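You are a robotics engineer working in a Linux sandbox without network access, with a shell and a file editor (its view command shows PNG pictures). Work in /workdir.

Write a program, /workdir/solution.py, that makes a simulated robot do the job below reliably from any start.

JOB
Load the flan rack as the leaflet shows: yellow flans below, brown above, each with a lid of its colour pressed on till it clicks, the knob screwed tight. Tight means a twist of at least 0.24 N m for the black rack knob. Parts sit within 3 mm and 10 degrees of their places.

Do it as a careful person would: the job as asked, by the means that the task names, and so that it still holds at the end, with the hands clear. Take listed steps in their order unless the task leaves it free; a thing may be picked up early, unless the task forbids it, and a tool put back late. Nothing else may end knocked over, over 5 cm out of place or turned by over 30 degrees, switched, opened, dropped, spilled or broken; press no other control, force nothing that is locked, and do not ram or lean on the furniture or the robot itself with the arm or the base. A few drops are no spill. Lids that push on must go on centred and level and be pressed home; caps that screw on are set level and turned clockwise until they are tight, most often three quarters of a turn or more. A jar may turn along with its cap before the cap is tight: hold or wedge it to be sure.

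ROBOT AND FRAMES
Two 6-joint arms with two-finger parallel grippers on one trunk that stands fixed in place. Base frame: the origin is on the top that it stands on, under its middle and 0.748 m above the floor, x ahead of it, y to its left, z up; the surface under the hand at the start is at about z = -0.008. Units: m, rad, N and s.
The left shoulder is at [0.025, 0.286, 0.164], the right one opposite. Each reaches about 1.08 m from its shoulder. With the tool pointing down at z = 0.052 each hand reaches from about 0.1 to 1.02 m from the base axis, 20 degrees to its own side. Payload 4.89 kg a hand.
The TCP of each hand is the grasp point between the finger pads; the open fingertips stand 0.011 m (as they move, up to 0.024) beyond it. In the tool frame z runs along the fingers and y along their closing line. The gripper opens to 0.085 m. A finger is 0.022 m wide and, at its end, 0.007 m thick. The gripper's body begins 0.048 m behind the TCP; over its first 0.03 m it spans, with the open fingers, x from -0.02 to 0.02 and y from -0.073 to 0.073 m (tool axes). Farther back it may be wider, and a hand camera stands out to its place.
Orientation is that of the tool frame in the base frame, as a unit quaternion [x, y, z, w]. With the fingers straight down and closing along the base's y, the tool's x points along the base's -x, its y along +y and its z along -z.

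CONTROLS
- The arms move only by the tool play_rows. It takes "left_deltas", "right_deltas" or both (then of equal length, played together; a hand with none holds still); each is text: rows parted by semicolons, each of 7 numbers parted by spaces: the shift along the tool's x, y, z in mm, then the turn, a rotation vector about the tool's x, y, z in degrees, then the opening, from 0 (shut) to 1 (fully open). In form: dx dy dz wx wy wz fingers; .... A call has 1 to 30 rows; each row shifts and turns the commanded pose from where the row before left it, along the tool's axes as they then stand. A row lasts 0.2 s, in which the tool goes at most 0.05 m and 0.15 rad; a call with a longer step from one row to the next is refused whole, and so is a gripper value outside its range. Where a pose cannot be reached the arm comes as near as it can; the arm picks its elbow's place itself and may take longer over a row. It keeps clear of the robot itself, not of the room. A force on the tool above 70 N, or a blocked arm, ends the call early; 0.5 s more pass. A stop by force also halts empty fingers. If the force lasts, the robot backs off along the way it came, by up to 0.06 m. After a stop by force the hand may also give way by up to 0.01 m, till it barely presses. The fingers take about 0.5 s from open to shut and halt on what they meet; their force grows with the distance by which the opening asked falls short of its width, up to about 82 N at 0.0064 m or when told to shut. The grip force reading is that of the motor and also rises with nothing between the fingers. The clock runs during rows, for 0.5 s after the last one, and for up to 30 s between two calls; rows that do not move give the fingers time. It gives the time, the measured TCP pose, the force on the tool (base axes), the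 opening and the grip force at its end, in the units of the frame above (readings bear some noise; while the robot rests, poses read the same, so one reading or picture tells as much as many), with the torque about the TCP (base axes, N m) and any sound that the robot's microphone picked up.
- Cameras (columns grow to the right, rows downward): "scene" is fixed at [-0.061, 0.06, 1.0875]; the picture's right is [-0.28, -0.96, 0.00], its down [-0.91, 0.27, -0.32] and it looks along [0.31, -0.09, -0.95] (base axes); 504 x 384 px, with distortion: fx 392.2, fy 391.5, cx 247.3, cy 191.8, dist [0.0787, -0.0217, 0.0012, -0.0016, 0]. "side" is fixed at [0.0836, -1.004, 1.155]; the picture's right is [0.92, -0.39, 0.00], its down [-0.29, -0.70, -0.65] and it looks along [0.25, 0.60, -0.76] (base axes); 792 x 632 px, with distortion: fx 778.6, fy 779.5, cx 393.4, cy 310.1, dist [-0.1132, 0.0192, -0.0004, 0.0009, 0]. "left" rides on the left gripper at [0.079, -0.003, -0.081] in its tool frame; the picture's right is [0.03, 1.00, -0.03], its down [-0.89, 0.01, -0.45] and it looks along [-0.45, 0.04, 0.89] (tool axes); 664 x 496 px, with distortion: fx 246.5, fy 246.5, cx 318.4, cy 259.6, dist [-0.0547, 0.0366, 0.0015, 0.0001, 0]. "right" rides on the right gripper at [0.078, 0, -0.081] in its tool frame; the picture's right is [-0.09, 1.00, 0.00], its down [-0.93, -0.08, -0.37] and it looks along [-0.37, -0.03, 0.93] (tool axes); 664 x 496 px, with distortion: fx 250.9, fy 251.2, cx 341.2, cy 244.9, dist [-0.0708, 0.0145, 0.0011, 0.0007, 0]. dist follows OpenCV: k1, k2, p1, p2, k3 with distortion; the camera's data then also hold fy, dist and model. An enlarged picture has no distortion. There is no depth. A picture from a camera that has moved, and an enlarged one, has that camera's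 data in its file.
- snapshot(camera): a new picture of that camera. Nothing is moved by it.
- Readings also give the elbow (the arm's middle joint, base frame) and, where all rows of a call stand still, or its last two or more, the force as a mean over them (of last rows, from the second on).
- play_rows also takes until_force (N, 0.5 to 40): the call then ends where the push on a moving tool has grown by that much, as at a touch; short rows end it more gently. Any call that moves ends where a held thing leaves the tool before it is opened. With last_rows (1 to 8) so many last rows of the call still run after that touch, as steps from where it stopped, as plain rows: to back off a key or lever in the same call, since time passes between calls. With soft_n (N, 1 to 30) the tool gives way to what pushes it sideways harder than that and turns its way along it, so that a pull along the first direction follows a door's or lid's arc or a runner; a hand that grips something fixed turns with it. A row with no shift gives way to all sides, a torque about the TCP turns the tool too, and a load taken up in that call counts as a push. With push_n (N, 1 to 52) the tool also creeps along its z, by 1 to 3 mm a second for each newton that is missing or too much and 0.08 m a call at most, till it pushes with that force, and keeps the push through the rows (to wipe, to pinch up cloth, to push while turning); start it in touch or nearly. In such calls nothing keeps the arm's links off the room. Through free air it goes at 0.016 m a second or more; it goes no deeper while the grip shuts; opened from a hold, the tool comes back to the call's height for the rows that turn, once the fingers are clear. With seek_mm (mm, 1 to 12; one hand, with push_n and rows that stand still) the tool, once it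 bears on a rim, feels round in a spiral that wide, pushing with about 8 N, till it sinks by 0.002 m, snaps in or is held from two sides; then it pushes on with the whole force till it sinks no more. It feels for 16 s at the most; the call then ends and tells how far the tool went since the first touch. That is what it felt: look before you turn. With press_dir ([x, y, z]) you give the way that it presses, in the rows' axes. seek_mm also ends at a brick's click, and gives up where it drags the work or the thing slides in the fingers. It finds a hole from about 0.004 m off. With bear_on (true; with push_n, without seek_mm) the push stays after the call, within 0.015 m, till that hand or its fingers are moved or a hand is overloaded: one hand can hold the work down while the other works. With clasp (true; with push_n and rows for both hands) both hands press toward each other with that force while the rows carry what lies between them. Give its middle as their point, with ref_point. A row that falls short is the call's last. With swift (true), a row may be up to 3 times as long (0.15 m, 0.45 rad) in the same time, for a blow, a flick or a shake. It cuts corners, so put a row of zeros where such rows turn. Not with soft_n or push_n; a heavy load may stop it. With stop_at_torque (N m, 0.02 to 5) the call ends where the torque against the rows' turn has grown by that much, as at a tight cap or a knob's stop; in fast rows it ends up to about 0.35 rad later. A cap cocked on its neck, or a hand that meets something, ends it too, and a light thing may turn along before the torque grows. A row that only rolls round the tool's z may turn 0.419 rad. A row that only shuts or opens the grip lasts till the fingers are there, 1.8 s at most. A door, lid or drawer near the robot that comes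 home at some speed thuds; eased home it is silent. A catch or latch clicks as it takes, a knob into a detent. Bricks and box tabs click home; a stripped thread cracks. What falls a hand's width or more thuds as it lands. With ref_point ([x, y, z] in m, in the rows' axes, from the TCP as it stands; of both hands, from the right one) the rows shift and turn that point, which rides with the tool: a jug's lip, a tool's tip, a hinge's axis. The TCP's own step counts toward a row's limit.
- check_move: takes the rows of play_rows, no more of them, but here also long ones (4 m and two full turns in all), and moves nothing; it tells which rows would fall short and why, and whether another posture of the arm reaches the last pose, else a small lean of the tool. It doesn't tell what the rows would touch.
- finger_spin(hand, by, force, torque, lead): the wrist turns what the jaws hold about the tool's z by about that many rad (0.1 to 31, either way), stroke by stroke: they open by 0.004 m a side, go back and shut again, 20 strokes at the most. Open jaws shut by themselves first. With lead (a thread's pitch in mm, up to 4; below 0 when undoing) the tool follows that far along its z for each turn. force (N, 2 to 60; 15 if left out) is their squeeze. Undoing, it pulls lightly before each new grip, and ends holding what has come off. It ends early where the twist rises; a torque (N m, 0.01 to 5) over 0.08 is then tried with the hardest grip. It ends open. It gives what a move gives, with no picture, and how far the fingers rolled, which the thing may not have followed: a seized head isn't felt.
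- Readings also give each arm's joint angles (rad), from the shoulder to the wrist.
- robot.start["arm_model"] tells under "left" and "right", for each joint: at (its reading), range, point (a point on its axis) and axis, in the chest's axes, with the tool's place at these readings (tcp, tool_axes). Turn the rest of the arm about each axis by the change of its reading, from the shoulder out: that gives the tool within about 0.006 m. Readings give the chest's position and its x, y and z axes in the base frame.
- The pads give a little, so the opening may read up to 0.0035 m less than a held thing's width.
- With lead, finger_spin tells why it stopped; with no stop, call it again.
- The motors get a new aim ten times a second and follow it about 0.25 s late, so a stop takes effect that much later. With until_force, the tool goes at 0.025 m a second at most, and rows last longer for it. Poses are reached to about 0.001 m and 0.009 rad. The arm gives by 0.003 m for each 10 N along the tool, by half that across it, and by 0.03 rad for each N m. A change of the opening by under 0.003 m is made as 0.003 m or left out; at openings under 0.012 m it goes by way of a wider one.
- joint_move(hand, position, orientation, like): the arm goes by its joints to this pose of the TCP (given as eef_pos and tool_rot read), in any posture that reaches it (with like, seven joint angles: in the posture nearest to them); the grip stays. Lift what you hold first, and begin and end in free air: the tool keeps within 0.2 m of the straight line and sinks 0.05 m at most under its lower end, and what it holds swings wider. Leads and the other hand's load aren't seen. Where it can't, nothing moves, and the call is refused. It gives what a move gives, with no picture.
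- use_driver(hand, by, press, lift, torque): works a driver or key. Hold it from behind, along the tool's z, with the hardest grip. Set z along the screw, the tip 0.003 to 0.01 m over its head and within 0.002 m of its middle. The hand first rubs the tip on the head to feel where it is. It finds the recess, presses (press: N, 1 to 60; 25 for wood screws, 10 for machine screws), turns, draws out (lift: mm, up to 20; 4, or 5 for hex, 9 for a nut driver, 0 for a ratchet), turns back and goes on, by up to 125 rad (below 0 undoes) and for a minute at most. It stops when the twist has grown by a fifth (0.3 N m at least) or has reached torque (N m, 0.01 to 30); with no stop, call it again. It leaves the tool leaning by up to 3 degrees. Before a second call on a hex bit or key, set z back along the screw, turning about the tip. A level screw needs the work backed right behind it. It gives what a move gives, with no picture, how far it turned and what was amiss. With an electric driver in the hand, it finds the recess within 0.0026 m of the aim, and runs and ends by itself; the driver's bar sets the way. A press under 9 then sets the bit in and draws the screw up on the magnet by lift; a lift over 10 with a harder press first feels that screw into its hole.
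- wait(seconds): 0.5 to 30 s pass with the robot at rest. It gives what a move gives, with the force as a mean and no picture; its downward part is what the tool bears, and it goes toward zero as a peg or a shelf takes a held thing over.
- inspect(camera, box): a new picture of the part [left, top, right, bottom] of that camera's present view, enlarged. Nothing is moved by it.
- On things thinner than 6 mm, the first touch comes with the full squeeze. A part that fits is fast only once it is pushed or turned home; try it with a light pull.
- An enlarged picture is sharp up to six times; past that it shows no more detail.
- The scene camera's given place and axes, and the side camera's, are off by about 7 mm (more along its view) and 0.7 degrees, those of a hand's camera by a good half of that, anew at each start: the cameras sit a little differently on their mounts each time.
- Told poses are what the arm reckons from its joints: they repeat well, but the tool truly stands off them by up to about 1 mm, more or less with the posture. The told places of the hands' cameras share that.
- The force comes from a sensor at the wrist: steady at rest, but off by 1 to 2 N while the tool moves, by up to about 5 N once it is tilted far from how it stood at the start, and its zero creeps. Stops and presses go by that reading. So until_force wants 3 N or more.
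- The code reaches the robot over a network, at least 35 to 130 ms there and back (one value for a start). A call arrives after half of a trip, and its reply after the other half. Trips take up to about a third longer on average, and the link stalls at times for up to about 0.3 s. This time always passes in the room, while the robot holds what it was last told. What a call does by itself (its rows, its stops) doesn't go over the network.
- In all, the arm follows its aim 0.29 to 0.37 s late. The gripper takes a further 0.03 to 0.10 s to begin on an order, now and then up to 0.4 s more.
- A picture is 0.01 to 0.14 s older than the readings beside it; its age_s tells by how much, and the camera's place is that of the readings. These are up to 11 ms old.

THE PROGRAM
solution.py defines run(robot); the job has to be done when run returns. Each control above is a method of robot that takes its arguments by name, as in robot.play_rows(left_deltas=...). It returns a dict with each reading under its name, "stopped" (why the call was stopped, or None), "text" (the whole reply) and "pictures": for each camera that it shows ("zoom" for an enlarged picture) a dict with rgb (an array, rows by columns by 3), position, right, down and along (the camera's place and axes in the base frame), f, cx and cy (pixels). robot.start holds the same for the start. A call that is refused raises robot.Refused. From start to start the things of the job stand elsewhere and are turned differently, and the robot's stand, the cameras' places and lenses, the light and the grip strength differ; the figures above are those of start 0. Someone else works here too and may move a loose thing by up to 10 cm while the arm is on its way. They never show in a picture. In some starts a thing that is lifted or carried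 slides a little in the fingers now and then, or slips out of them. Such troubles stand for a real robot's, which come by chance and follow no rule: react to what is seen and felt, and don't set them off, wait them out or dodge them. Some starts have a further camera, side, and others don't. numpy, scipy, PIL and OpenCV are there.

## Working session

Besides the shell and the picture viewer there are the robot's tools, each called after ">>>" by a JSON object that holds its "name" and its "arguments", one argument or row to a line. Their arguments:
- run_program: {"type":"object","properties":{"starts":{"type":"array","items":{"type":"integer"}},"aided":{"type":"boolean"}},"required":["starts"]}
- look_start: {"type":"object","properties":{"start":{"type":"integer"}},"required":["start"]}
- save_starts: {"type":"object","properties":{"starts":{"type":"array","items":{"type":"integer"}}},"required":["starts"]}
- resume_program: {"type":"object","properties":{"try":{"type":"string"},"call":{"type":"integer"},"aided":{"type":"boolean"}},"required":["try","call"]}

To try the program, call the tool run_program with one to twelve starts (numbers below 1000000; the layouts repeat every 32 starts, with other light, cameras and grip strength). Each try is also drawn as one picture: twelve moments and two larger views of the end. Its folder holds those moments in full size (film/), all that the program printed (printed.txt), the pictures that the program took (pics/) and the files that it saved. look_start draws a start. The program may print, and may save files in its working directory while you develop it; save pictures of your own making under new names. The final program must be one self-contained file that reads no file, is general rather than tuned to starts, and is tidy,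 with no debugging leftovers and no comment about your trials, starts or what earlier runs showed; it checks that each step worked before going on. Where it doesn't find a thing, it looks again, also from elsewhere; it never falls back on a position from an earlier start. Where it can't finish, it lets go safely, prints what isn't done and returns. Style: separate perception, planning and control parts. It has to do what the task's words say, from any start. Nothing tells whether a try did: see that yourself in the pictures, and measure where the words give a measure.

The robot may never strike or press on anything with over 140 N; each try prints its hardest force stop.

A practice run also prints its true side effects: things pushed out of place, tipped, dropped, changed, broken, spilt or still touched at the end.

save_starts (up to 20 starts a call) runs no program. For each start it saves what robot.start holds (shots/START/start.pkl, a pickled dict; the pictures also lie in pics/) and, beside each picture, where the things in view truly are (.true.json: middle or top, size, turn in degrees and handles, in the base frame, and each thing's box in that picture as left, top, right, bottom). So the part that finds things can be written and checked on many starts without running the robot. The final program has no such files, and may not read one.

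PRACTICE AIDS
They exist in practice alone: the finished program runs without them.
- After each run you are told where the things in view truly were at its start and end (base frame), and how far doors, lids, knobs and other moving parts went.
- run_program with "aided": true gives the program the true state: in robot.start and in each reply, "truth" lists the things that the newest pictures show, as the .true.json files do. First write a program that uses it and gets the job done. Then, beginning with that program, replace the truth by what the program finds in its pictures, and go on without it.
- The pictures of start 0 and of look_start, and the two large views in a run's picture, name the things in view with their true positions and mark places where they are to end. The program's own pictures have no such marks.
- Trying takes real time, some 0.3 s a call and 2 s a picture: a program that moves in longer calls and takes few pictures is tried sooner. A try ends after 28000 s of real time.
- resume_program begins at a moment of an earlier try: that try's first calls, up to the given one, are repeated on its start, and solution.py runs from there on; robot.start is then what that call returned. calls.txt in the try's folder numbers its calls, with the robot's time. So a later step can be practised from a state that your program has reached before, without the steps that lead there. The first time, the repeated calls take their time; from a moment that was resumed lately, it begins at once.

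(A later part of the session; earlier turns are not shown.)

```bash
cd /workdir && cat src/e_job.py
```

```text
# ======================================================================================
# The job: the leaflet's steps, each checked before the next
# ======================================================================================

LEAFLET = [("tier", "", 1), ("flan", "yellow", 3), ("lid", "yellow", 3),
           ("tier", "", 2), ("flan", "brown", 3), ("lid", "brown", 3), ("guard", "", 1), ("knob", "", 1)]

# The right camera's place and the hand's yaw and tilt for looking round; the left arm mirrors them.
SURVEY = [(0.33, -0.30, 0.40, 0, 10), (0.40, -0.32, 0.38, 90, 20), (0.42, -0.20, 0.36, 165, 10),
          (0.22, -0.13, 0.31, 20, -10), (0.34, -0.04, 0.36, -80, 20)]
SECOND_LOOK = np.array([0.0, 0.04, -0.03])

LID_PRESSES = (20, 32, 42, 52)
PROBING_SPREAD = 1.3 * MM
KNOB_SQUEEZES = np.array([4.2, 7.0]) * MM
HOLDING_FORCE, ARM_GIVE = 30, 0.3 * MM
TIGHT_TWIST, THREAD_DRAG, AMPLE_TWIST = 0.24, 0.1, 0.47
MOST_SETBACKS, MOST_IN_A_ROW = 20, 5


class Job:
    def __init__(self, robot):
        self.robot, self.scene = robot, Scene()
        self.arms = {side: Arm(robot, side) for side in MIRROR}
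        self.planner = Planner(self.scene)
        self.calibrated, self.surveys = False, 0

    def run(self):
        progress = []
        while len(progress) < MOST_SETBACKS and progress.count(len(self.scene.rack)) < MOST_IN_A_ROW:
            try:
                for arm in self.arms.values():
                    self.put_aside(arm)
                self.survey()
                self.assemble()
                break
            except (Setback, self.robot.Refused) as trouble:
                print(f"Setback: {trouble}")
                progress.append(len(self.scene.rack))
        self.withdraw()
        undone = [f"{colour} {kind} not on the rack".strip() for kind, colour in self.steps_left()]
        undone += [f"{thing} not fastened" for thing in self.unfastened()]
        print("Not done: " + "; ".join(undone) if undone else "The rack is loaded and the knob is tight.")

    def steps_left(self):
        return [(kind, colour) for kind, colour, count in LEAFLET if len(self.scene.on_rack(kind, colour)) < count]

    def unfastened(self):
        return [thing for thing in self.scene.rack if thing.kind in ("lid", "knob") and not thing.fastened]

    def assemble(self):
        self.fasten()
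        while self.steps_left():
            arm, thing = self.choose(*self.steps_left()[0])
            self.pick(arm, thing)
            self.put_on_rack(arm)
            self.fasten(arm)

    def fasten(self, arm=None):
        for thing in self.unfastened():
            (self.press_lid if thing.kind == "lid" else self.screw_knob)(arm or self.arms["right"], thing)
            thing.fastened = True

    # ---- moving about

    def travel(self, arm, goal, opening=None, then=()):
        """Takes a hand to a pose in free air, from which the further poses must be in reach too."""
        opening = arm.opening if opening is None else opening
        path = Room(self.scene, arm.side).route(arm.aim, goal, max(opening, arm.width), arm.load)
        if not path or not arm.can_follow([*path, *then]):
            self.planner.failed += then
            raise Setback(f"the {arm.side} arm finds no clear way")
        arm.opening = opening
        if arm.follow(path) or not arm.pose.near(goal, 5 * MM, 3 * DEG):
            raise Setback(f"the {arm.side} arm was held up on its way")

    def park(self, arm):
        if not arm.pose.near(parking_pose(arm.side), 10 * MM, 5 * DEG):
            self.travel(arm, parking_pose(arm.side))

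    def make_way(self, arm):
        for other in self.arms.values():
            if other is not arm:
                self.park(other)

    def withdraw(self):
        for step, arm in product((self.put_aside, self.set_down, self.park), self.arms.values()):
            try:
                step(arm)
            except (Setback, self.robot.Refused) as trouble:
                print(f"While withdrawing: {trouble}")

    # ---- looking round

    def survey(self):
        if not self.scene.walls:
            for arm in self.arms.values():
                arm.go(arm.aim.shifted([min(PARKING[0] - arm.aim.p[0], 0), 0, 0]))
        views = {side: self.look_round(arm) for side, arm in self.arms.items()}
        self.surveys += 1
        if not self.calibrated:
            found = {side: calibrate(views[side], np.array([0.33, -0.14, 0]) * MIRROR[side]) for side in views}
            self.scene.table, self.calibrated = np.mean([table for _, table in found.values()]), True
            for side, (error, table) in found.items():
                arm = self.arms[side]
                arm.mount_error = error.shifted(arm.mount.R[2] * (table - self.scene.table))
        views = [view.remounted(self.arms[side].mount_error) for side in views for view in views[side]]
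        self.scene.loose = []
        self.scene.find_fixtures(views)
        self.scene.find_rack(views)
        close_views = self.look_at_rack(self.arms["left"])
        self.scene.measure_rack(close_views)
        self.scene.find_parts(views)
        for step in self.steps_left()[:1]:
            self.scene.find_in_seats(close_views, *step)

    def look_round(self, arm):
        """Views of this arm's half of the table; every other survey takes them from elsewhere."""
        self.make_way(arm)
        views = []
        for *place, yaw, tilt in SURVEY:
            eye = (place + SECOND_LOOK * (self.surveys % 2)) * MIRROR[arm.side]
            rotation = hand_rotation(yaw * DEG * MIRROR[arm.side][1], tilt * DEG)
            self.travel(arm, Pose(eye - rotation @ arm.mount.p, rotation), FULL_OPENING)
            views.append(arm.look())
        return views

    def look_at_rack(self, arm):
        self.make_way(arm)
        views = []
        for pose in self.planner.viewpoints(arm.side, arm.mount):
            self.travel(arm, pose, FULL_OPENING)
            views.append(arm.look(*self.scene.rack))
        return views

    # ---- taking and placing parts

    def choose(self, kind, colour):
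        """The arm and the part to take next; awkward parts go first, while the choice of seats is widest."""
        options = []
        for thing in self.scene.loose:
            arms = [arm for arm in self.arms.values()
                    if (thing.kind, thing.colour) == (kind, colour) and (thing.pose.p * MIRROR[arm.side])[1] < 0.12]
            grasps = [(grasp, arm) for arm in arms if (grasp := self.planner.grasping(arm.side, thing, arm.aim))]
            if grasps:
                grasp, arm = min(grasps, key=lambda option: option[0].cost)
                options.append((grasp.cost + 12 * grasp.hand.lean, arm, thing))
        if not options:
            raise Setback(f"no {colour} {kind} is in sight and in reach".replace("  ", " "))
        return min(options, key=lambda option: option[0])[1:]

    def close_in(self, arm, thing):
        """Brings the hand before the thing, planning anew while that turns out to lie elsewhere.

        Returns the approach, the hand's pose in the thing's frame, and the last view.
        """
        view = None
        for allowance in (1, 2, 4, 6):
            expected, grasp = thing.pose, self.planner.grasping(arm.side, thing, arm.aim)
            if not grasp:
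                break
            if not (view and grasp.lookout.near(arm.aim, 8 * MM, 12 * DEG)):
                self.travel(arm, grasp.lookout, grasp.opening, [grasp.hand])
                self.scene.check_around(thing.pose.p, arm.look())
                view = arm.look(thing)
                self.scene.follow(thing, view)
            if thing.pose.near(expected, allowance * MM, 2 * allowance * DEG) and grasp.clearance > -1.5 * MM:
                return grasp, expected.inverse() @ grasp.hand, view
        raise Setback(f"the fingers have no room round the {thing}")

    def pick(self, arm, thing):
        self.make_way(arm)
        grasp, hold, view = self.close_in(arm, thing)
        arm.opening = grasp.opening
        arm.go(grasp.entry)
        if arm.go(grasp.hand, 5 * MM, until_force=5):
            self.give_up(arm, grasp, f"the fingers met something on the way to the {thing}")
        self.scene.follow(thing, arm.look(thing), earlier=[view])
        if not arm.pose.near(thing.pose @ hold, 12 * MM, 20 * DEG):
            self.give_up(arm, grasp, f"the {thing} does not lie between the fingers")
        if not arm.pose.near(thing.pose @ hold, 1.5 * MM, 3 * DEG):
            arm.go(thing.pose @ hold, 2 * MM, until_force=5)
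        handling = HANDLING[thing.kind]
        width = handling.width * thing.scale * MM
        arm.set_opening(width - handling.squeeze * MM)
        if abs(arm.width - width) > 2 * MM:
            arm.set_opening(grasp.opening)
            self.give_up(arm, grasp, f"the jaws did not close on the {thing} alone")
        self.scene.loose.remove(thing)
        arm.load = thing.at(arm.pose.inverse() @ thing.pose)
        arm.go(arm.aim.raised(15 * MM), 8 * MM)

    def give_up(self, arm, approach, reason):
        self.planner.failed.append(approach.hand)
        arm.go(approach.lookout)
        raise Setback(reason)

    def line_up(self, arm):
        """Brings the load over its seat and sees how it lies in the hand and where the seat is."""
        scene, seen = self.scene, False
        for _ in range(4):
            place = self.planner.placing(Room(scene, arm.side), arm.load, seats(scene, arm.load), arm.aim)
            if not place:
                break
            if seen and place.lookout.near(arm.aim, 10 * MM, 12 * DEG):
                return place
            self.travel(arm, place.lookout, then=[place.hand])
            thing = arm.load.at(arm.pose @ arm.load.pose)
            seat = (place.hand @ arm.load.pose).p
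            support = min(scene.rack, key=lambda other: other.distances([seat - UP * 3 * MM])[0])
            view, seen = arm.look(thing, support, scene.rack[-1]), True
            thing = locate_held(thing, view, scene.rack)
            arm.load.pose = arm.pose.inverse() @ thing.pose
            if thing.score < scene.LEAST_SCORE:
                raise Setback(f"the {thing} has shifted in the fingers")
            scene.follow_rack([view], [thing])
            if thing.kind == "lid":
                scene.follow_flan(support, view, [thing])
        raise Setback(f"the {arm.load} cannot go onto the rack as it is held")

    def lower(self, arm, place):
        """Lowers the load till it bears; returns how far it stands over its seat."""
        touch = HANDLING[arm.load.kind].touch
        arm.go(arm.aim.raised(place.hand.p[2] - 5 * MM - arm.aim.p[2]), touch * MM / 2, until_force=touch, soft_n=max(touch / 5, 1))
        return arm.pose.p[2] - place.hand.p[2]

    def set_in(self, arm, place, allowance):
        """Lowers the load into its seat, else a little to each side in turn; tells whether it went in."""
        if arm.go(place.entry, until_force=8):
            return False
        offsets = list(heading(np.array([*THIRDS, *THIRDS + 60 * DEG])) * (PROBING_SPREAD + allowance))
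        while self.lower(arm, place) > HANDLING[arm.load.kind].tolerance * MM + allowance and not arm.clicked:
            if not offsets:
                return False
            lifted = arm.aim.raised(3 * MM)
            beside = place.hand.shifted(offsets.pop()).raised(lifted.p[2] - place.hand.p[2])
            arm.follow([lifted, lifted, beside, beside])
        if arm.load.kind == "guard":
            self.straighten_guard(arm, place)
        return arm.load.kind != "knob" or self.start_thread(arm)

    def straighten_guard(self, arm, place):
        """The guard may have turned in the fingers, and the round stud does not set it right."""
        seat, guard = place.hand @ arm.load.pose, arm.load.at(arm.pose @ arm.load.pose)
        guard = locate(guard, seat.p[2:], [arm.look(guard)], self.scene.rack)
        twist = wrap(seat.yaw - guard.pose.yaw, guard.shape.period)
        if guard.score > self.scene.LEAST_SCORE and abs(twist) > 2 * DEG:
            arm.load.pose = arm.pose.inverse() @ guard.pose
            lifted = arm.aim.raised(3 * MM)
            arm.follow([lifted, *between(lifted, lifted.turned(UP * twist, seat.p))], soft_n=1)
            self.lower(arm, place)

    def put_on_rack(self, arm):
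        arm.clicked = False
        for allowance in (0, 0.7 * MM, 1.5 * MM):
            place = self.line_up(arm)
            if self.set_in(arm, place, allowance):
                break
            arm.go(arm.aim.raised(max(place.entry.p[2] - arm.aim.p[2], 10 * MM)), 5 * MM, soft_n=2)
        else:
            self.planner.failed.append(place.hand)
            raise Setback(f"the {arm.load} does not go into its seat")
        thing = arm.release(place.opening)
        thing.fastened = thing.kind == "lid" and arm.clicked
        self.scene.loose.append(thing)
        arm.go(arm.aim.raised(50 * MM))
        if not thing.fastened:
            view = arm.look(thing, *self.scene.rack[-2:])
            self.scene.follow_rack([view], [thing])
            self.scene.follow(thing, view)
        if not self.scene.adopt(thing):
            raise Setback(f"the {thing} does not sit in its seat")

    def put_aside(self, arm):
        """Sets down in a free spot whatever the hand holds."""
        if arm.load:
            room = Room(self.scene, arm.side)
            place = self.planner.placing(room, arm.load, self.planner.free_spots(room, arm.load), arm.aim)
            if not place:
                raise Setback(f"there is no room to put the {arm.load} down")
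            self.travel(arm, place.entry.raised(20 * MM), then=[place.hand])
            self.set_down(arm)

    def set_down(self, arm):
        """Lowers whatever the hand holds till it bears, and lets go."""
        if arm.load:
            drop = (arm.aim @ arm.load.pose).p[2] - self.scene.table + 10 * MM
            arm.go(arm.aim.raised(-drop), 2 * MM, until_force=HANDLING[arm.load.kind].touch)
            self.scene.loose.append(arm.release(arm.width + 12 * MM))

    # ---- fastening

    def press_lid(self, arm, lid):
        """Presses the lid's middle with the shut fingers, harder each time, till it has clicked."""
        self.make_way(arm)
        arm.clicked = False
        hand = self.planner.pressing(arm.side, lid, arm.aim)
        self.travel(arm, hand.raised(20 * MM), 0, [hand])
        arm.go(hand.raised(-5 * MM), 3 * MM, until_force=4)
        for force in LID_PRESSES:
            if not arm.clicked:
                arm.follow([arm.aim] * 12, push_n=force)
        arm.go(arm.aim.raised(40 * MM))
        if not arm.clicked:
            self.scene.rack.remove(lid)
            self.scene.loose.append(lid)
            self.pick(arm, lid)
            raise Setback(f"the {lid} did not click")

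    def turn_knob(self, arm, angle, step, **options):
        return arm.follow([arm.aim @ Pose.upright((0, 0, 0), a) for a in np.arange(step, angle + step / 2, step)], **options)

    def start_thread(self, arm):
        """Gives the held knob a first turn, and tries with a light pull that the thread has taken it."""
        self.turn_knob(arm, np.clip(2.8 - arm.roll, 8 * DEG, np.pi), 8 * DEG, push_n=4, soft_n=2)
        arm.aim = arm.pose
        arm.go(arm.aim.raised(3.5 * MM), 1 * MM)
        pulled = arm.force[2]
        arm.go(arm.aim.raised(-2 * MM), 1 * MM)
        return arm.force[2] - pulled > 2

    def screw_knob(self, arm, knob):
        guard, = self.scene.on_rack("guard")
        for _ in range(5):
            self.make_way(arm)
            self.reach_knob(arm, knob, bearing(knob.pose.p - SHOULDER * MIRROR[arm.side]))
            stopped = arm.spin(by=31, force=15, torque=0.05, lead=1.25)
            arm.go(arm.aim.raised(40 * MM))
            view = arm.look(knob, guard)
            self.scene.follow_rack([view])
            self.scene.follow_knob(knob, view)
            if stopped and knob.pose.p[2] < guard.top[2] + 2.5 * MM and self.tighten(knob):
                return
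        raise Setback("the knob does not get tight")

    def reach_knob(self, arm, knob, yaw):
        hand = Pose(knob.pose.p + UP * 35 * MM, hand_rotation(yaw))
        self.travel(arm, hand.raised(40 * MM), 50 * MM, [hand])
        if arm.go(hand, 5 * MM, until_force=5):
            arm.go(hand.raised(40 * MM))
            raise Setback("the fingers met something on the way to the knob")

    def tighten(self, knob):
        """One hand holds the foot down while the other turns the seated knob; tells whether it is tight."""
        holds = [(hold, holder, arm) for holder, arm in permutations(self.arms.values())
                 if (hold := self.planner.holding(holder.side, holder.aim))]
        if not holds:
            raise Setback("neither hand has room to hold the foot down")
        hold, holder, arm = min(holds, key=lambda option: option[0].cost)
        self.hold_foot(holder, hold)
        try:
            twist = 0.0
            for squeeze in KNOB_SQUEEZES:
                if twist < AMPLE_TWIST:
                    self.reach_knob(arm, knob, bearing(hold.hand.p - knob.pose.p) + 15 * DEG)
                    twist = max(twist, self.twist_knob(arm, knob, squeeze))
            return twist > TIGHT_TWIST + THREAD_DRAG
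        finally:
            holder.go(hold.entry.raised(HOLDING_FORCE * ARM_GIVE))
            holder.go(hold.lookout)

    def hold_foot(self, arm, hold):
        self.make_way(arm)
        self.travel(arm, hold.lookout, hold.opening, [hold.hand])
        if arm.go(hold.entry, 5 * MM, until_force=5) or not arm.go(hold.hand.raised(-5 * MM), 2 * MM, until_force=4):
            self.give_up(arm, hold, "the fingers did not come to bear on the foot")
        arm.follow([arm.aim] * 12, push_n=HOLDING_FORCE, press_dir=(-UP @ arm.aim.R).tolist(), bear_on=True)

    def twist_knob(self, arm, knob, squeeze):
        """Turns the knob in short steps till the twist is ample or no longer rises; returns the twist it held."""
        arm.set_opening(HANDLING["knob"].width * knob.scale * MM - squeeze)
        twists = [0.0] * 3
        for _ in range(14):
            self.turn_knob(arm, 4 * DEG, 4 * DEG / 3)
            twists.append(arm.torque[2])
            if min(twists[-2:]) > AMPLE_TWIST or max(twists[:-3]) > max(*twists[-3:], TIGHT_TWIST):
                break
        arm.set_opening(50 * MM)
        arm.go(arm.aim.raised(40 * MM))
        return sorted(twists)[-2]


def run(robot):
    Job(robot).run()
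```

View /workdir/runs/034_start36/film.png

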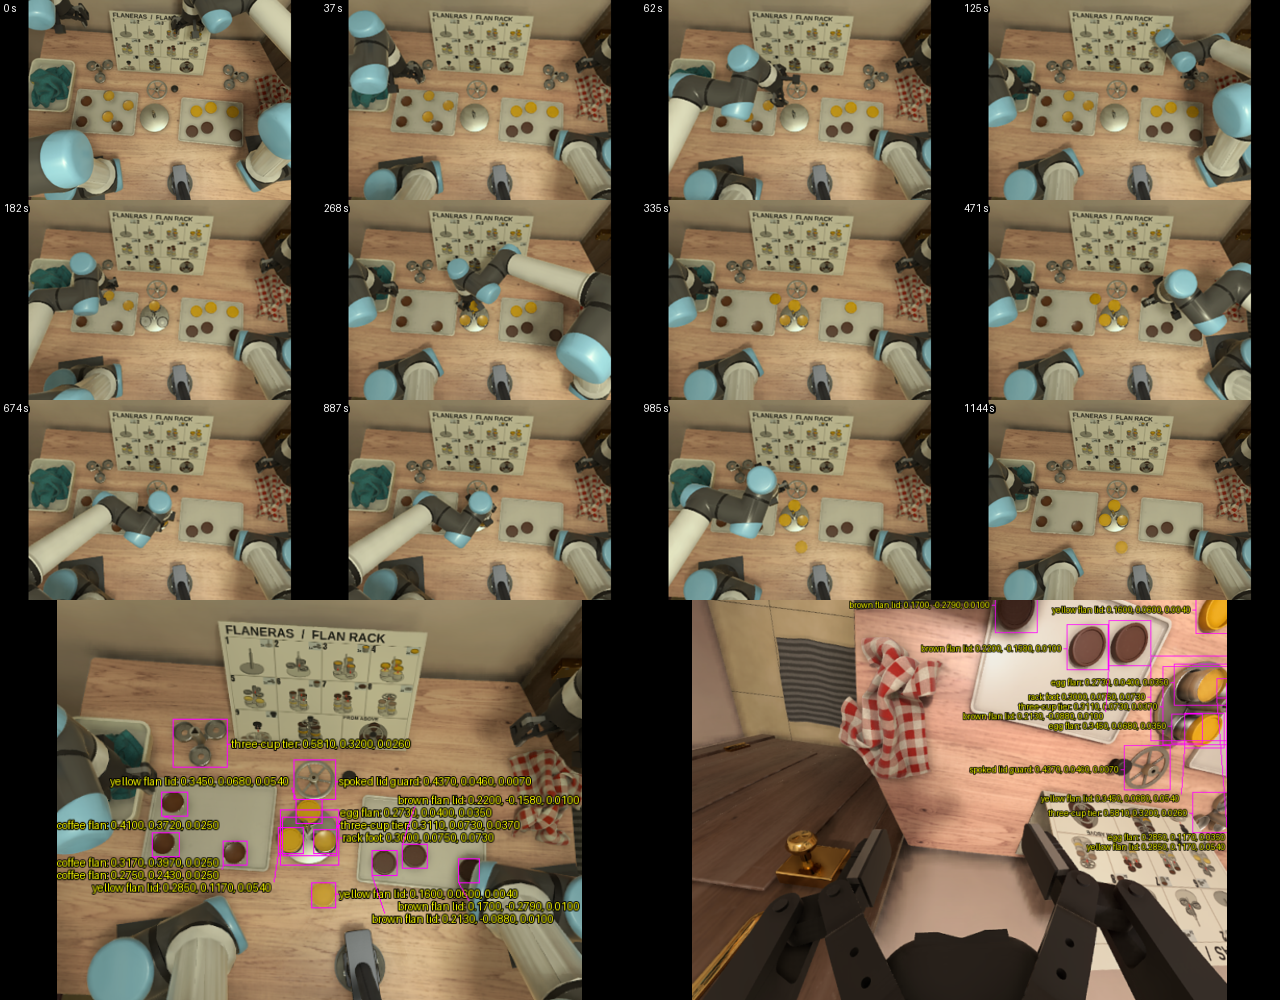

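```bash
cd /workdir && cat src/a_geometry.py src/d_control.py
```

```text
"""Loads the flan rack: two tiers of lidded flans, the spoked guard and the knob."""

from dataclasses import dataclass, replace
from functools import cached_property
from itertools import permutations, product

import cv2
import numpy as np
from scipy.ndimage import gaussian_filter1d
from scipy.optimize import least_squares
from scipy.spatial.transform import Rotation

MM = 1e-3
DEG = np.pi / 180
UP = np.array([0.0, 0.0, 1.0])
THIRDS = np.array([0, 120, 240]) * DEG


class Setback(Exception):
    """A step did not work out."""


# ======================================================================================
# Geometry: poses, and the shapes of the hand and of the things
# ======================================================================================

def turn(vector):
    return Rotation.from_rotvec(vector).as_matrix()


def turn_vector(matrix):
    return Rotation.from_matrix(matrix).as_rotvec()


def heading(angle):
    return np.stack([np.cos(angle), np.sin(angle), np.zeros_like(angle)], -1)


def bearing(vector):
    return np.arctan2(vector[1], vector[0])


def unit(vectors):
    return vectors / np.maximum(np.linalg.norm(vectors, axis=-1, keepdims=True), 1e-12)


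def wrap(angle, period=2 * np.pi):
    return (angle + period / 2) % period - period / 2


class Pose:
    """A position p and a rotation matrix R."""

    def __init__(self, p=(0, 0, 0), R=None):
        self.p = np.array(p, float)
        self.R = np.eye(3) if R is None else np.array(R, float)

    @staticmethod
    def upright(p, yaw=0.0):
        return Pose(p, turn(UP * yaw))

    def __matmul__(self, other):
        return Pose(self.p + self.R @ other.p, self.R @ other.R)

    def inverse(self):
        return Pose(-self.p @ self.R, self.R.T)

    def outward(self, points):
        return np.asarray(points) @ self.R.T + self.p

    def inward(self, points):
        return (np.asarray(points) - self.p) @ self.R

    def shifted(self, by):
        return Pose(self.p + by, self.R)

    def raised(self, by):
        return self.shifted(UP * by)

    def levelled(self, height):
        return Pose.upright([*self.p[:2], height], self.yaw)

    def drawn_back(self, by):
        return self.shifted(-self.R[:, 2] * by)

    def turned(self, vector, about):
        R = turn(vector)
        return Pose(about + R @ (self.p - about), R @ self.R)

    def toward(self, other, share):
        return Pose(self.p + (other.p - self.p) * share, self.R @ turn(turn_vector(self.R.T @ other.R) * share))

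    def gap(self, other):
        """Distance and angle to another pose."""
        return np.linalg.norm(other.p - self.p), np.linalg.norm(turn_vector(self.R.T @ other.R))

    def near(self, other, distance, angle):
        return bool(np.all(np.less(self.gap(other), (distance, angle))))

    @property
    def yaw(self):
        return np.arctan2(self.R[1, 0] - self.R[0, 1], self.R[0, 0] + self.R[1, 1])

    @property
    def lean(self):
        return np.arccos(np.clip(self.R[2, 2], -1, 1))


def between(start, goal, stride=45 * MM):
    """Poses on the straight way to the goal, a row apart."""
    distance, angle = start.gap(goal)
    count = max(1, int(np.ceil(max(distance / stride, angle / 0.14))))
    return [start.toward(goal, k / count) for k in range(1, count + 1)]


def hand_rotation(yaw, tilt=0.0):
    """Fingers down, the camera facing along yaw; a tilt leans the wrist that way."""
    return turn(UP * yaw) @ np.diag([-1.0, 1.0, -1.0]) @ turn([0, tilt, 0])


FULL_OPENING = 85 * MM
PAD_HALF_WIDTH = 11 * MM


def tip_reach(opening):
    """How far the fingertips stand beyond the TCP."""
    return np.sqrt((57.15 * MM) ** 2 - (opening / 2 - 5 * MM) ** 2) - 32.4 * MM


def hand_boxes(opening, closing_to=None):
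    """Low and high corners of boxes round the hand, in the tool frame: fingers, body, camera."""
    y, tip = opening / 2 / MM, tip_reach(opening) / MM
    closed = opening if closing_to is None else closing_to
    finger = [((-11, closed / 2 / MM, tip - 38), (11, y + 7, tip_reach(closed) / MM)),
              ((-11, y, tip - 46), (11, y + 14, tip - 6)),
              ((-20, y + 1, -85), (20, min(y + 36, 73), tip - 39))]
    mirrored = [((a[0], -b[1], a[2]), (b[0], -a[1], b[2])) for a, b in finger]
    body = [((-20, -73, -102), (20, 73, -48)), ((-38, -38, -200), (38, 38, -102)),
            ((-56, -19, -124), (-31, 19, -84)),
            ((38, -8, -130), (70, 8, -106)), ((60, -20, -118), (98, 20, -80))]
    return np.array(finger + mirrored + body) * MM


def corners(boxes):
    return np.where(np.array(list(product((False, True), repeat=3))), boxes[:, None, 1], boxes[:, None, 0])


ALL_ROUND, NEAR_SIDE, FAR_SIDE = 0, 1, -1


def circle(radius, z, side=ALL_ROUND, at=(0, 0, 0), spacing=2.0):
    """Edge samples in mm: rows of point, tangent and the way the edge must face to be seen."""
    angle = np.linspace(0, 2 * np.pi, max(16, int(2 * np.pi * radius / spacing)), endpoint=False)
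    out = heading(angle)
    return np.hstack([at + out * radius + UP * z, np.cross(UP, out), out * side])


def line(start, end, facing=(0, 0, 0), spacing=2.0):
    start, end = np.array(start, float), np.array(end, float)
    count = max(2, int(np.linalg.norm(end - start) / spacing))
    points = start + (np.arange(count)[:, None] + 0.5) / count * (end - start)
    return np.hstack([points, np.tile([*unit(end - start), *facing], (count, 1))])


def rectangle(length, width, z, corner):
    a, b = length / 2, width / 2
    return [edge for k in (-1, 1) for edge in (line((corner - a, k * b, z), (a - corner, k * b, z), spacing=4),
                                               line((k * a, corner - b, z), (k * a, b - corner, z), spacing=4))]


class Shape:
    """Visible edges and solid upright cylinders (x, y, radius, bottom, top), given in mm."""

    def __init__(self, edges, solids=(), period=0.0):
        rows = np.vstack(edges)
        self.points, self.tangents, self.facing = rows[:, :3] * MM, rows[:, 3:6], rows[:, 6:]
        self.solids = np.array(solids, float).reshape(-1, 5) * MM
        self.period = period

    @cached_property
    def surface(self):
        """Points on the tops and sides of the solids."""
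        return np.vstack([circle(r, z, at=(x, y, 0), spacing=4)[:, :3] * MM
                          for x, y, radius, bottom, top in self.solids / MM
                          for r, z in [*product([radius], np.arange(top, bottom, -8)),
                                       *product(np.arange(2, radius, 10), [top])]])


CUP_CIRCLE = 44.4
FOOT_TOP, TIER_SEAT, POST_SHOULDER, THREAD_START, POST_TOP = 11.3, 11.55, 113.7, 145.0, 148.6
CUP_FLOOR, CUP_RIM, TIER_HEIGHT = 3.9, 12.6, 54.0
FLAN_HEIGHT, LID_HEIGHT, LID_OVERLAP = 41.4, 11.5, 7.5
GUARD_HEIGHT, KNOB_HEIGHT = 17.3, 28.5
TRAY_FLOOR, TRAY_RIM = 6.0, 12.5
CUPS = heading(THIRDS) * CUP_CIRCLE


def post_edges():
    """The three-sided post, a flat toward each cup, and the end of its stud."""
    edges = [circle(2.9, POST_TOP - 0.3)]
    for out in heading(THIRDS):
        a, b = (out * 4.65 + np.cross(UP, out) * k * 6.8 for k in (-1, 1))
        edges.append(line(a + UP * POST_SHOULDER, b + UP * POST_SHOULDER, out + UP * 0.3, 0.7))
        edges += [line(c + UP * (FOOT_TOP + 4), c + UP * POST_SHOULDER, out, 4.0) for c in (a, b)]
    return edges


def spoke_edges():
    return [line(out * 15 + side + UP * 3, out * 39 + side + UP * 3)
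            for out in heading(np.arange(6) * 60 * DEG) for side in (np.cross(UP, out) * k * 2.5 for k in (-1, 1))]


SHAPES = {
    "foot": Shape([circle(66.2, FOOT_TOP), circle(67.3, 4.9, NEAR_SIDE)], [(0, 0, 67, 5.3, FOOT_TOP)]),
    "post": Shape(post_edges(), [(0, 0, 7, FOOT_TOP, POST_SHOULDER), (0, 0, 3.8, POST_SHOULDER, POST_TOP)],
                  120 * DEG),
    "tier": Shape([circle(12.0, TIER_HEIGHT - 0.4, spacing=1.0)]
                  + [edge for at in CUPS for edge in (
                      circle(7.6, CUP_FLOOR, at=at, spacing=1.0), circle(21.8, CUP_FLOOR, FAR_SIDE, at),
                      circle(25.55, CUP_RIM, at=at), circle(26.45, CUP_RIM - 0.9, at=at))],
                  [(0, 0, 12, 0, TIER_HEIGHT)] + [(x, y, 26.4, 0, CUP_RIM) for x, y, _ in CUPS], 120 * DEG),
    "flan": Shape([circle(24.2, FLAN_HEIGHT, spacing=1.0), circle(24.7, FLAN_HEIGHT - 0.3, FAR_SIDE),
                   circle(23.9, FLAN_HEIGHT - 3.9, FAR_SIDE, spacing=1.0), circle(20.7, 0.5, NEAR_SIDE, spacing=1.5)],
                  [(0, 0, 21, 0, 16), (0, 0, 23, 16, 32), (0, 0, 25, 32, FLAN_HEIGHT)]),
    "lid": Shape([circle(27.0, LID_HEIGHT - 1, FAR_SIDE, spacing=1.0), circle(27.15, 0.5, NEAR_SIDE, spacing=1.0),
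                  circle(22.9, LID_HEIGHT), circle(22.1, LID_HEIGHT - 1.5, FAR_SIDE)],
                 [(0, 0, 27.7, 0, LID_HEIGHT)]),
    "guard": Shape([circle(49.6, 2.8), circle(40.4, 2.8), circle(12.0, GUARD_HEIGHT, spacing=1.0),
                    circle(4.35, GUARD_HEIGHT, spacing=0.5)] + spoke_edges(),
                   [(0, 0, 12, 0, GUARD_HEIGHT), (0, 0, 50, 0, 3)], 60 * DEG),
    "knob": Shape([circle(16.45, KNOB_HEIGHT - 1.4, FAR_SIDE, spacing=1.0), circle(16.5, 17, NEAR_SIDE, spacing=1.0),
                   circle(11.0, 0.2, NEAR_SIDE)],
                  [(0, 0, 11, 0, 17), (0, 0, 16.9, 17, KNOB_HEIGHT)]),
    "tray": Shape(rectangle(290, 192, TRAY_RIM, 15), period=np.pi),
    "basket": Shape(rectangle(262, 177, 52, 30), period=np.pi),
    "leaflet": Shape([line((0, -210, 0), (0, 210, 0), spacing=4),
                      *(line((0, y, 0), (114, y, 200), spacing=4) for y in (-210, 210))], period=np.pi),
}


@dataclass(eq=False)
class Thing:
    """A thing in the room; its pose is that of the middle of its underside."""
    kind: str
    pose: Pose
    scale: float = 1.0
    colour: str = ""
    score: float = 0.0
    fastened: bool = False

    @property
    def shape(self):
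        return SHAPES[self.kind]

    @property
    def solids(self):
        return self.shape.solids * self.scale

    @property
    def height(self):
        return self.solids[:, 4].max()

    @property
    def radius(self):
        return (np.hypot(*self.solids[:, :2].T) + self.solids[:, 2]).max()

    @property
    def top(self):
        return self.pose.outward(UP * self.height)

    def at(self, pose):
        return replace(self, pose=pose)

    def surface(self):
        return self.pose.outward(self.shape.surface * self.scale)

    def distances(self, points):
        """From each point to the nearest of its solids."""
        local = self.pose.inward(points)[:, None]
        x, y, radius, bottom, top = self.solids.T
        across = np.hypot(local[..., 0] - x, local[..., 1] - y) - radius
        along = np.maximum(bottom - local[..., 2], local[..., 2] - top)
        return np.hypot(np.maximum(across, 0), np.maximum(along, 0)).min(1)

    def __str__(self):
        return f"{self.colour} {self.kind}".strip()



# ======================================================================================
# Control: one arm with its gripper and camera
# ======================================================================================

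MOST_ROWS = 30


class Arm:
    """The load is the thing in the hand, with its pose in the tool frame."""

    def __init__(self, robot, side):
        self.robot, self.side, self.load, self.clicked = robot, side, None, False
        self.read(robot.start)
        self.aim, self.opening = self.pose, FULL_OPENING
        self.viewfinder = View(robot.start["pictures"][side])
        self.mount, self.mount_error = self.pose.inverse() @ self.viewfinder.told, Pose()

    def read(self, reply):
        own = {key[len(self.side) + 1:]: value for key, value in reply.items() if key.startswith(self.side)}
        self.pose = Pose(own["eef_pos"], Rotation.from_quat(own["tool_rot"]).as_matrix())
        self.force, self.torque = np.array(own["contact_force"]), np.array(own["wrist_torque"])
        self.width, self.roll = own["gripper_width"], own["joint angles"][-1] * MIRROR[self.side][1]
        self.clicked |= "snap" in str(reply.get("heard"))
        return reply["stopped"]

    def rows(self, path):
        steps = [a.inverse() @ b for a, b in zip([self.aim, *path], path)]
        rows = [[*step.p / MM, *turn_vector(step.R) / DEG, self.opening / FULL_OPENING] for step in steps]
        return {f"{self.side}_deltas": "; ".join(" ".join(f"{value:.4f}" for value in row) for row in rows)}

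    def can_follow(self, path):
        every = len(path) // MOST_ROWS + 1
        return "fall short" not in self.robot.check_move(**self.rows(path[::-every][::-1]))["text"]

    def follow(self, path, **options):
        """Plays the poses, one a row, as far as the first stop; returns why it stopped, if it did."""
        for first in range(0, max(len(path) - 1, 1), MOST_ROWS - 1):
            part = path[first:first + MOST_ROWS]
            stopped = self.read(self.robot.play_rows(**self.rows(part), **options))
            self.track(part[-1], stopped)
            if self.load and self.width < self.opening + 1 * MM:
                lost, self.load = self.load, None
                raise Setback(f"the {lost} slipped out of the fingers")
            if stopped:
                return stopped
        return None

    def track(self, aim, stopped):
        """Keeps the reckoning of the commanded pose in step with the readings."""
        if not stopped and np.linalg.norm(self.force) > 6:
            self.aim = aim
        else:
            self.aim = aim.toward(self.pose, 0.3 if aim.near(self.pose, 1.5 * MM, 0.8 * DEG) and not stopped else 1.0)

    def go(self, goal, stride=25 * MM, **options):
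        stride = max(stride, self.aim.gap(goal)[0] / (MOST_ROWS - 2))
        return self.follow([*between(self.aim, goal, stride), goal], **options)

    def set_opening(self, opening):
        self.opening = np.clip(opening, 0, FULL_OPENING)
        self.follow([self.aim])

    def release(self, opening):
        """Lets go; returns the load as it then stands in the room."""
        thing, self.load = self.load.at(self.pose @ self.load.pose), None
        self.set_opening(opening)
        return thing

    def spin(self, **options):
        stopped = self.read(self.robot.finger_spin(hand=self.side, **options))
        self.aim, self.opening = self.pose, min(self.width, FULL_OPENING)
        return stopped

    def look(self, *things):
        """A view from the hand's camera: all that it sees, or enlarged on some things."""
        if things:
            finder = self.viewfinder
            finder.camera = self.pose @ self.mount @ self.mount_error
            pixels = finder.project(np.vstack([thing.surface() for thing in things])).clip(0, finder.size)
            low, high = pixels.min(0), pixels.max(0)
            half = min(((high - low + 40) / finder.size).max(), 1) * finder.size / 2
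            middle = np.clip((low + high) / 2, half, finder.size - half)
            box = np.rint([*middle - half, *middle + half]).astype(int).tolist()
            picture = self.robot.inspect(camera=self.side, box=box)["pictures"]["zoom"]
        else:
            picture = self.robot.snapshot(camera=self.side)["pictures"][self.side]
        return View(picture, self.mount_error, self.pose, self.width)
```

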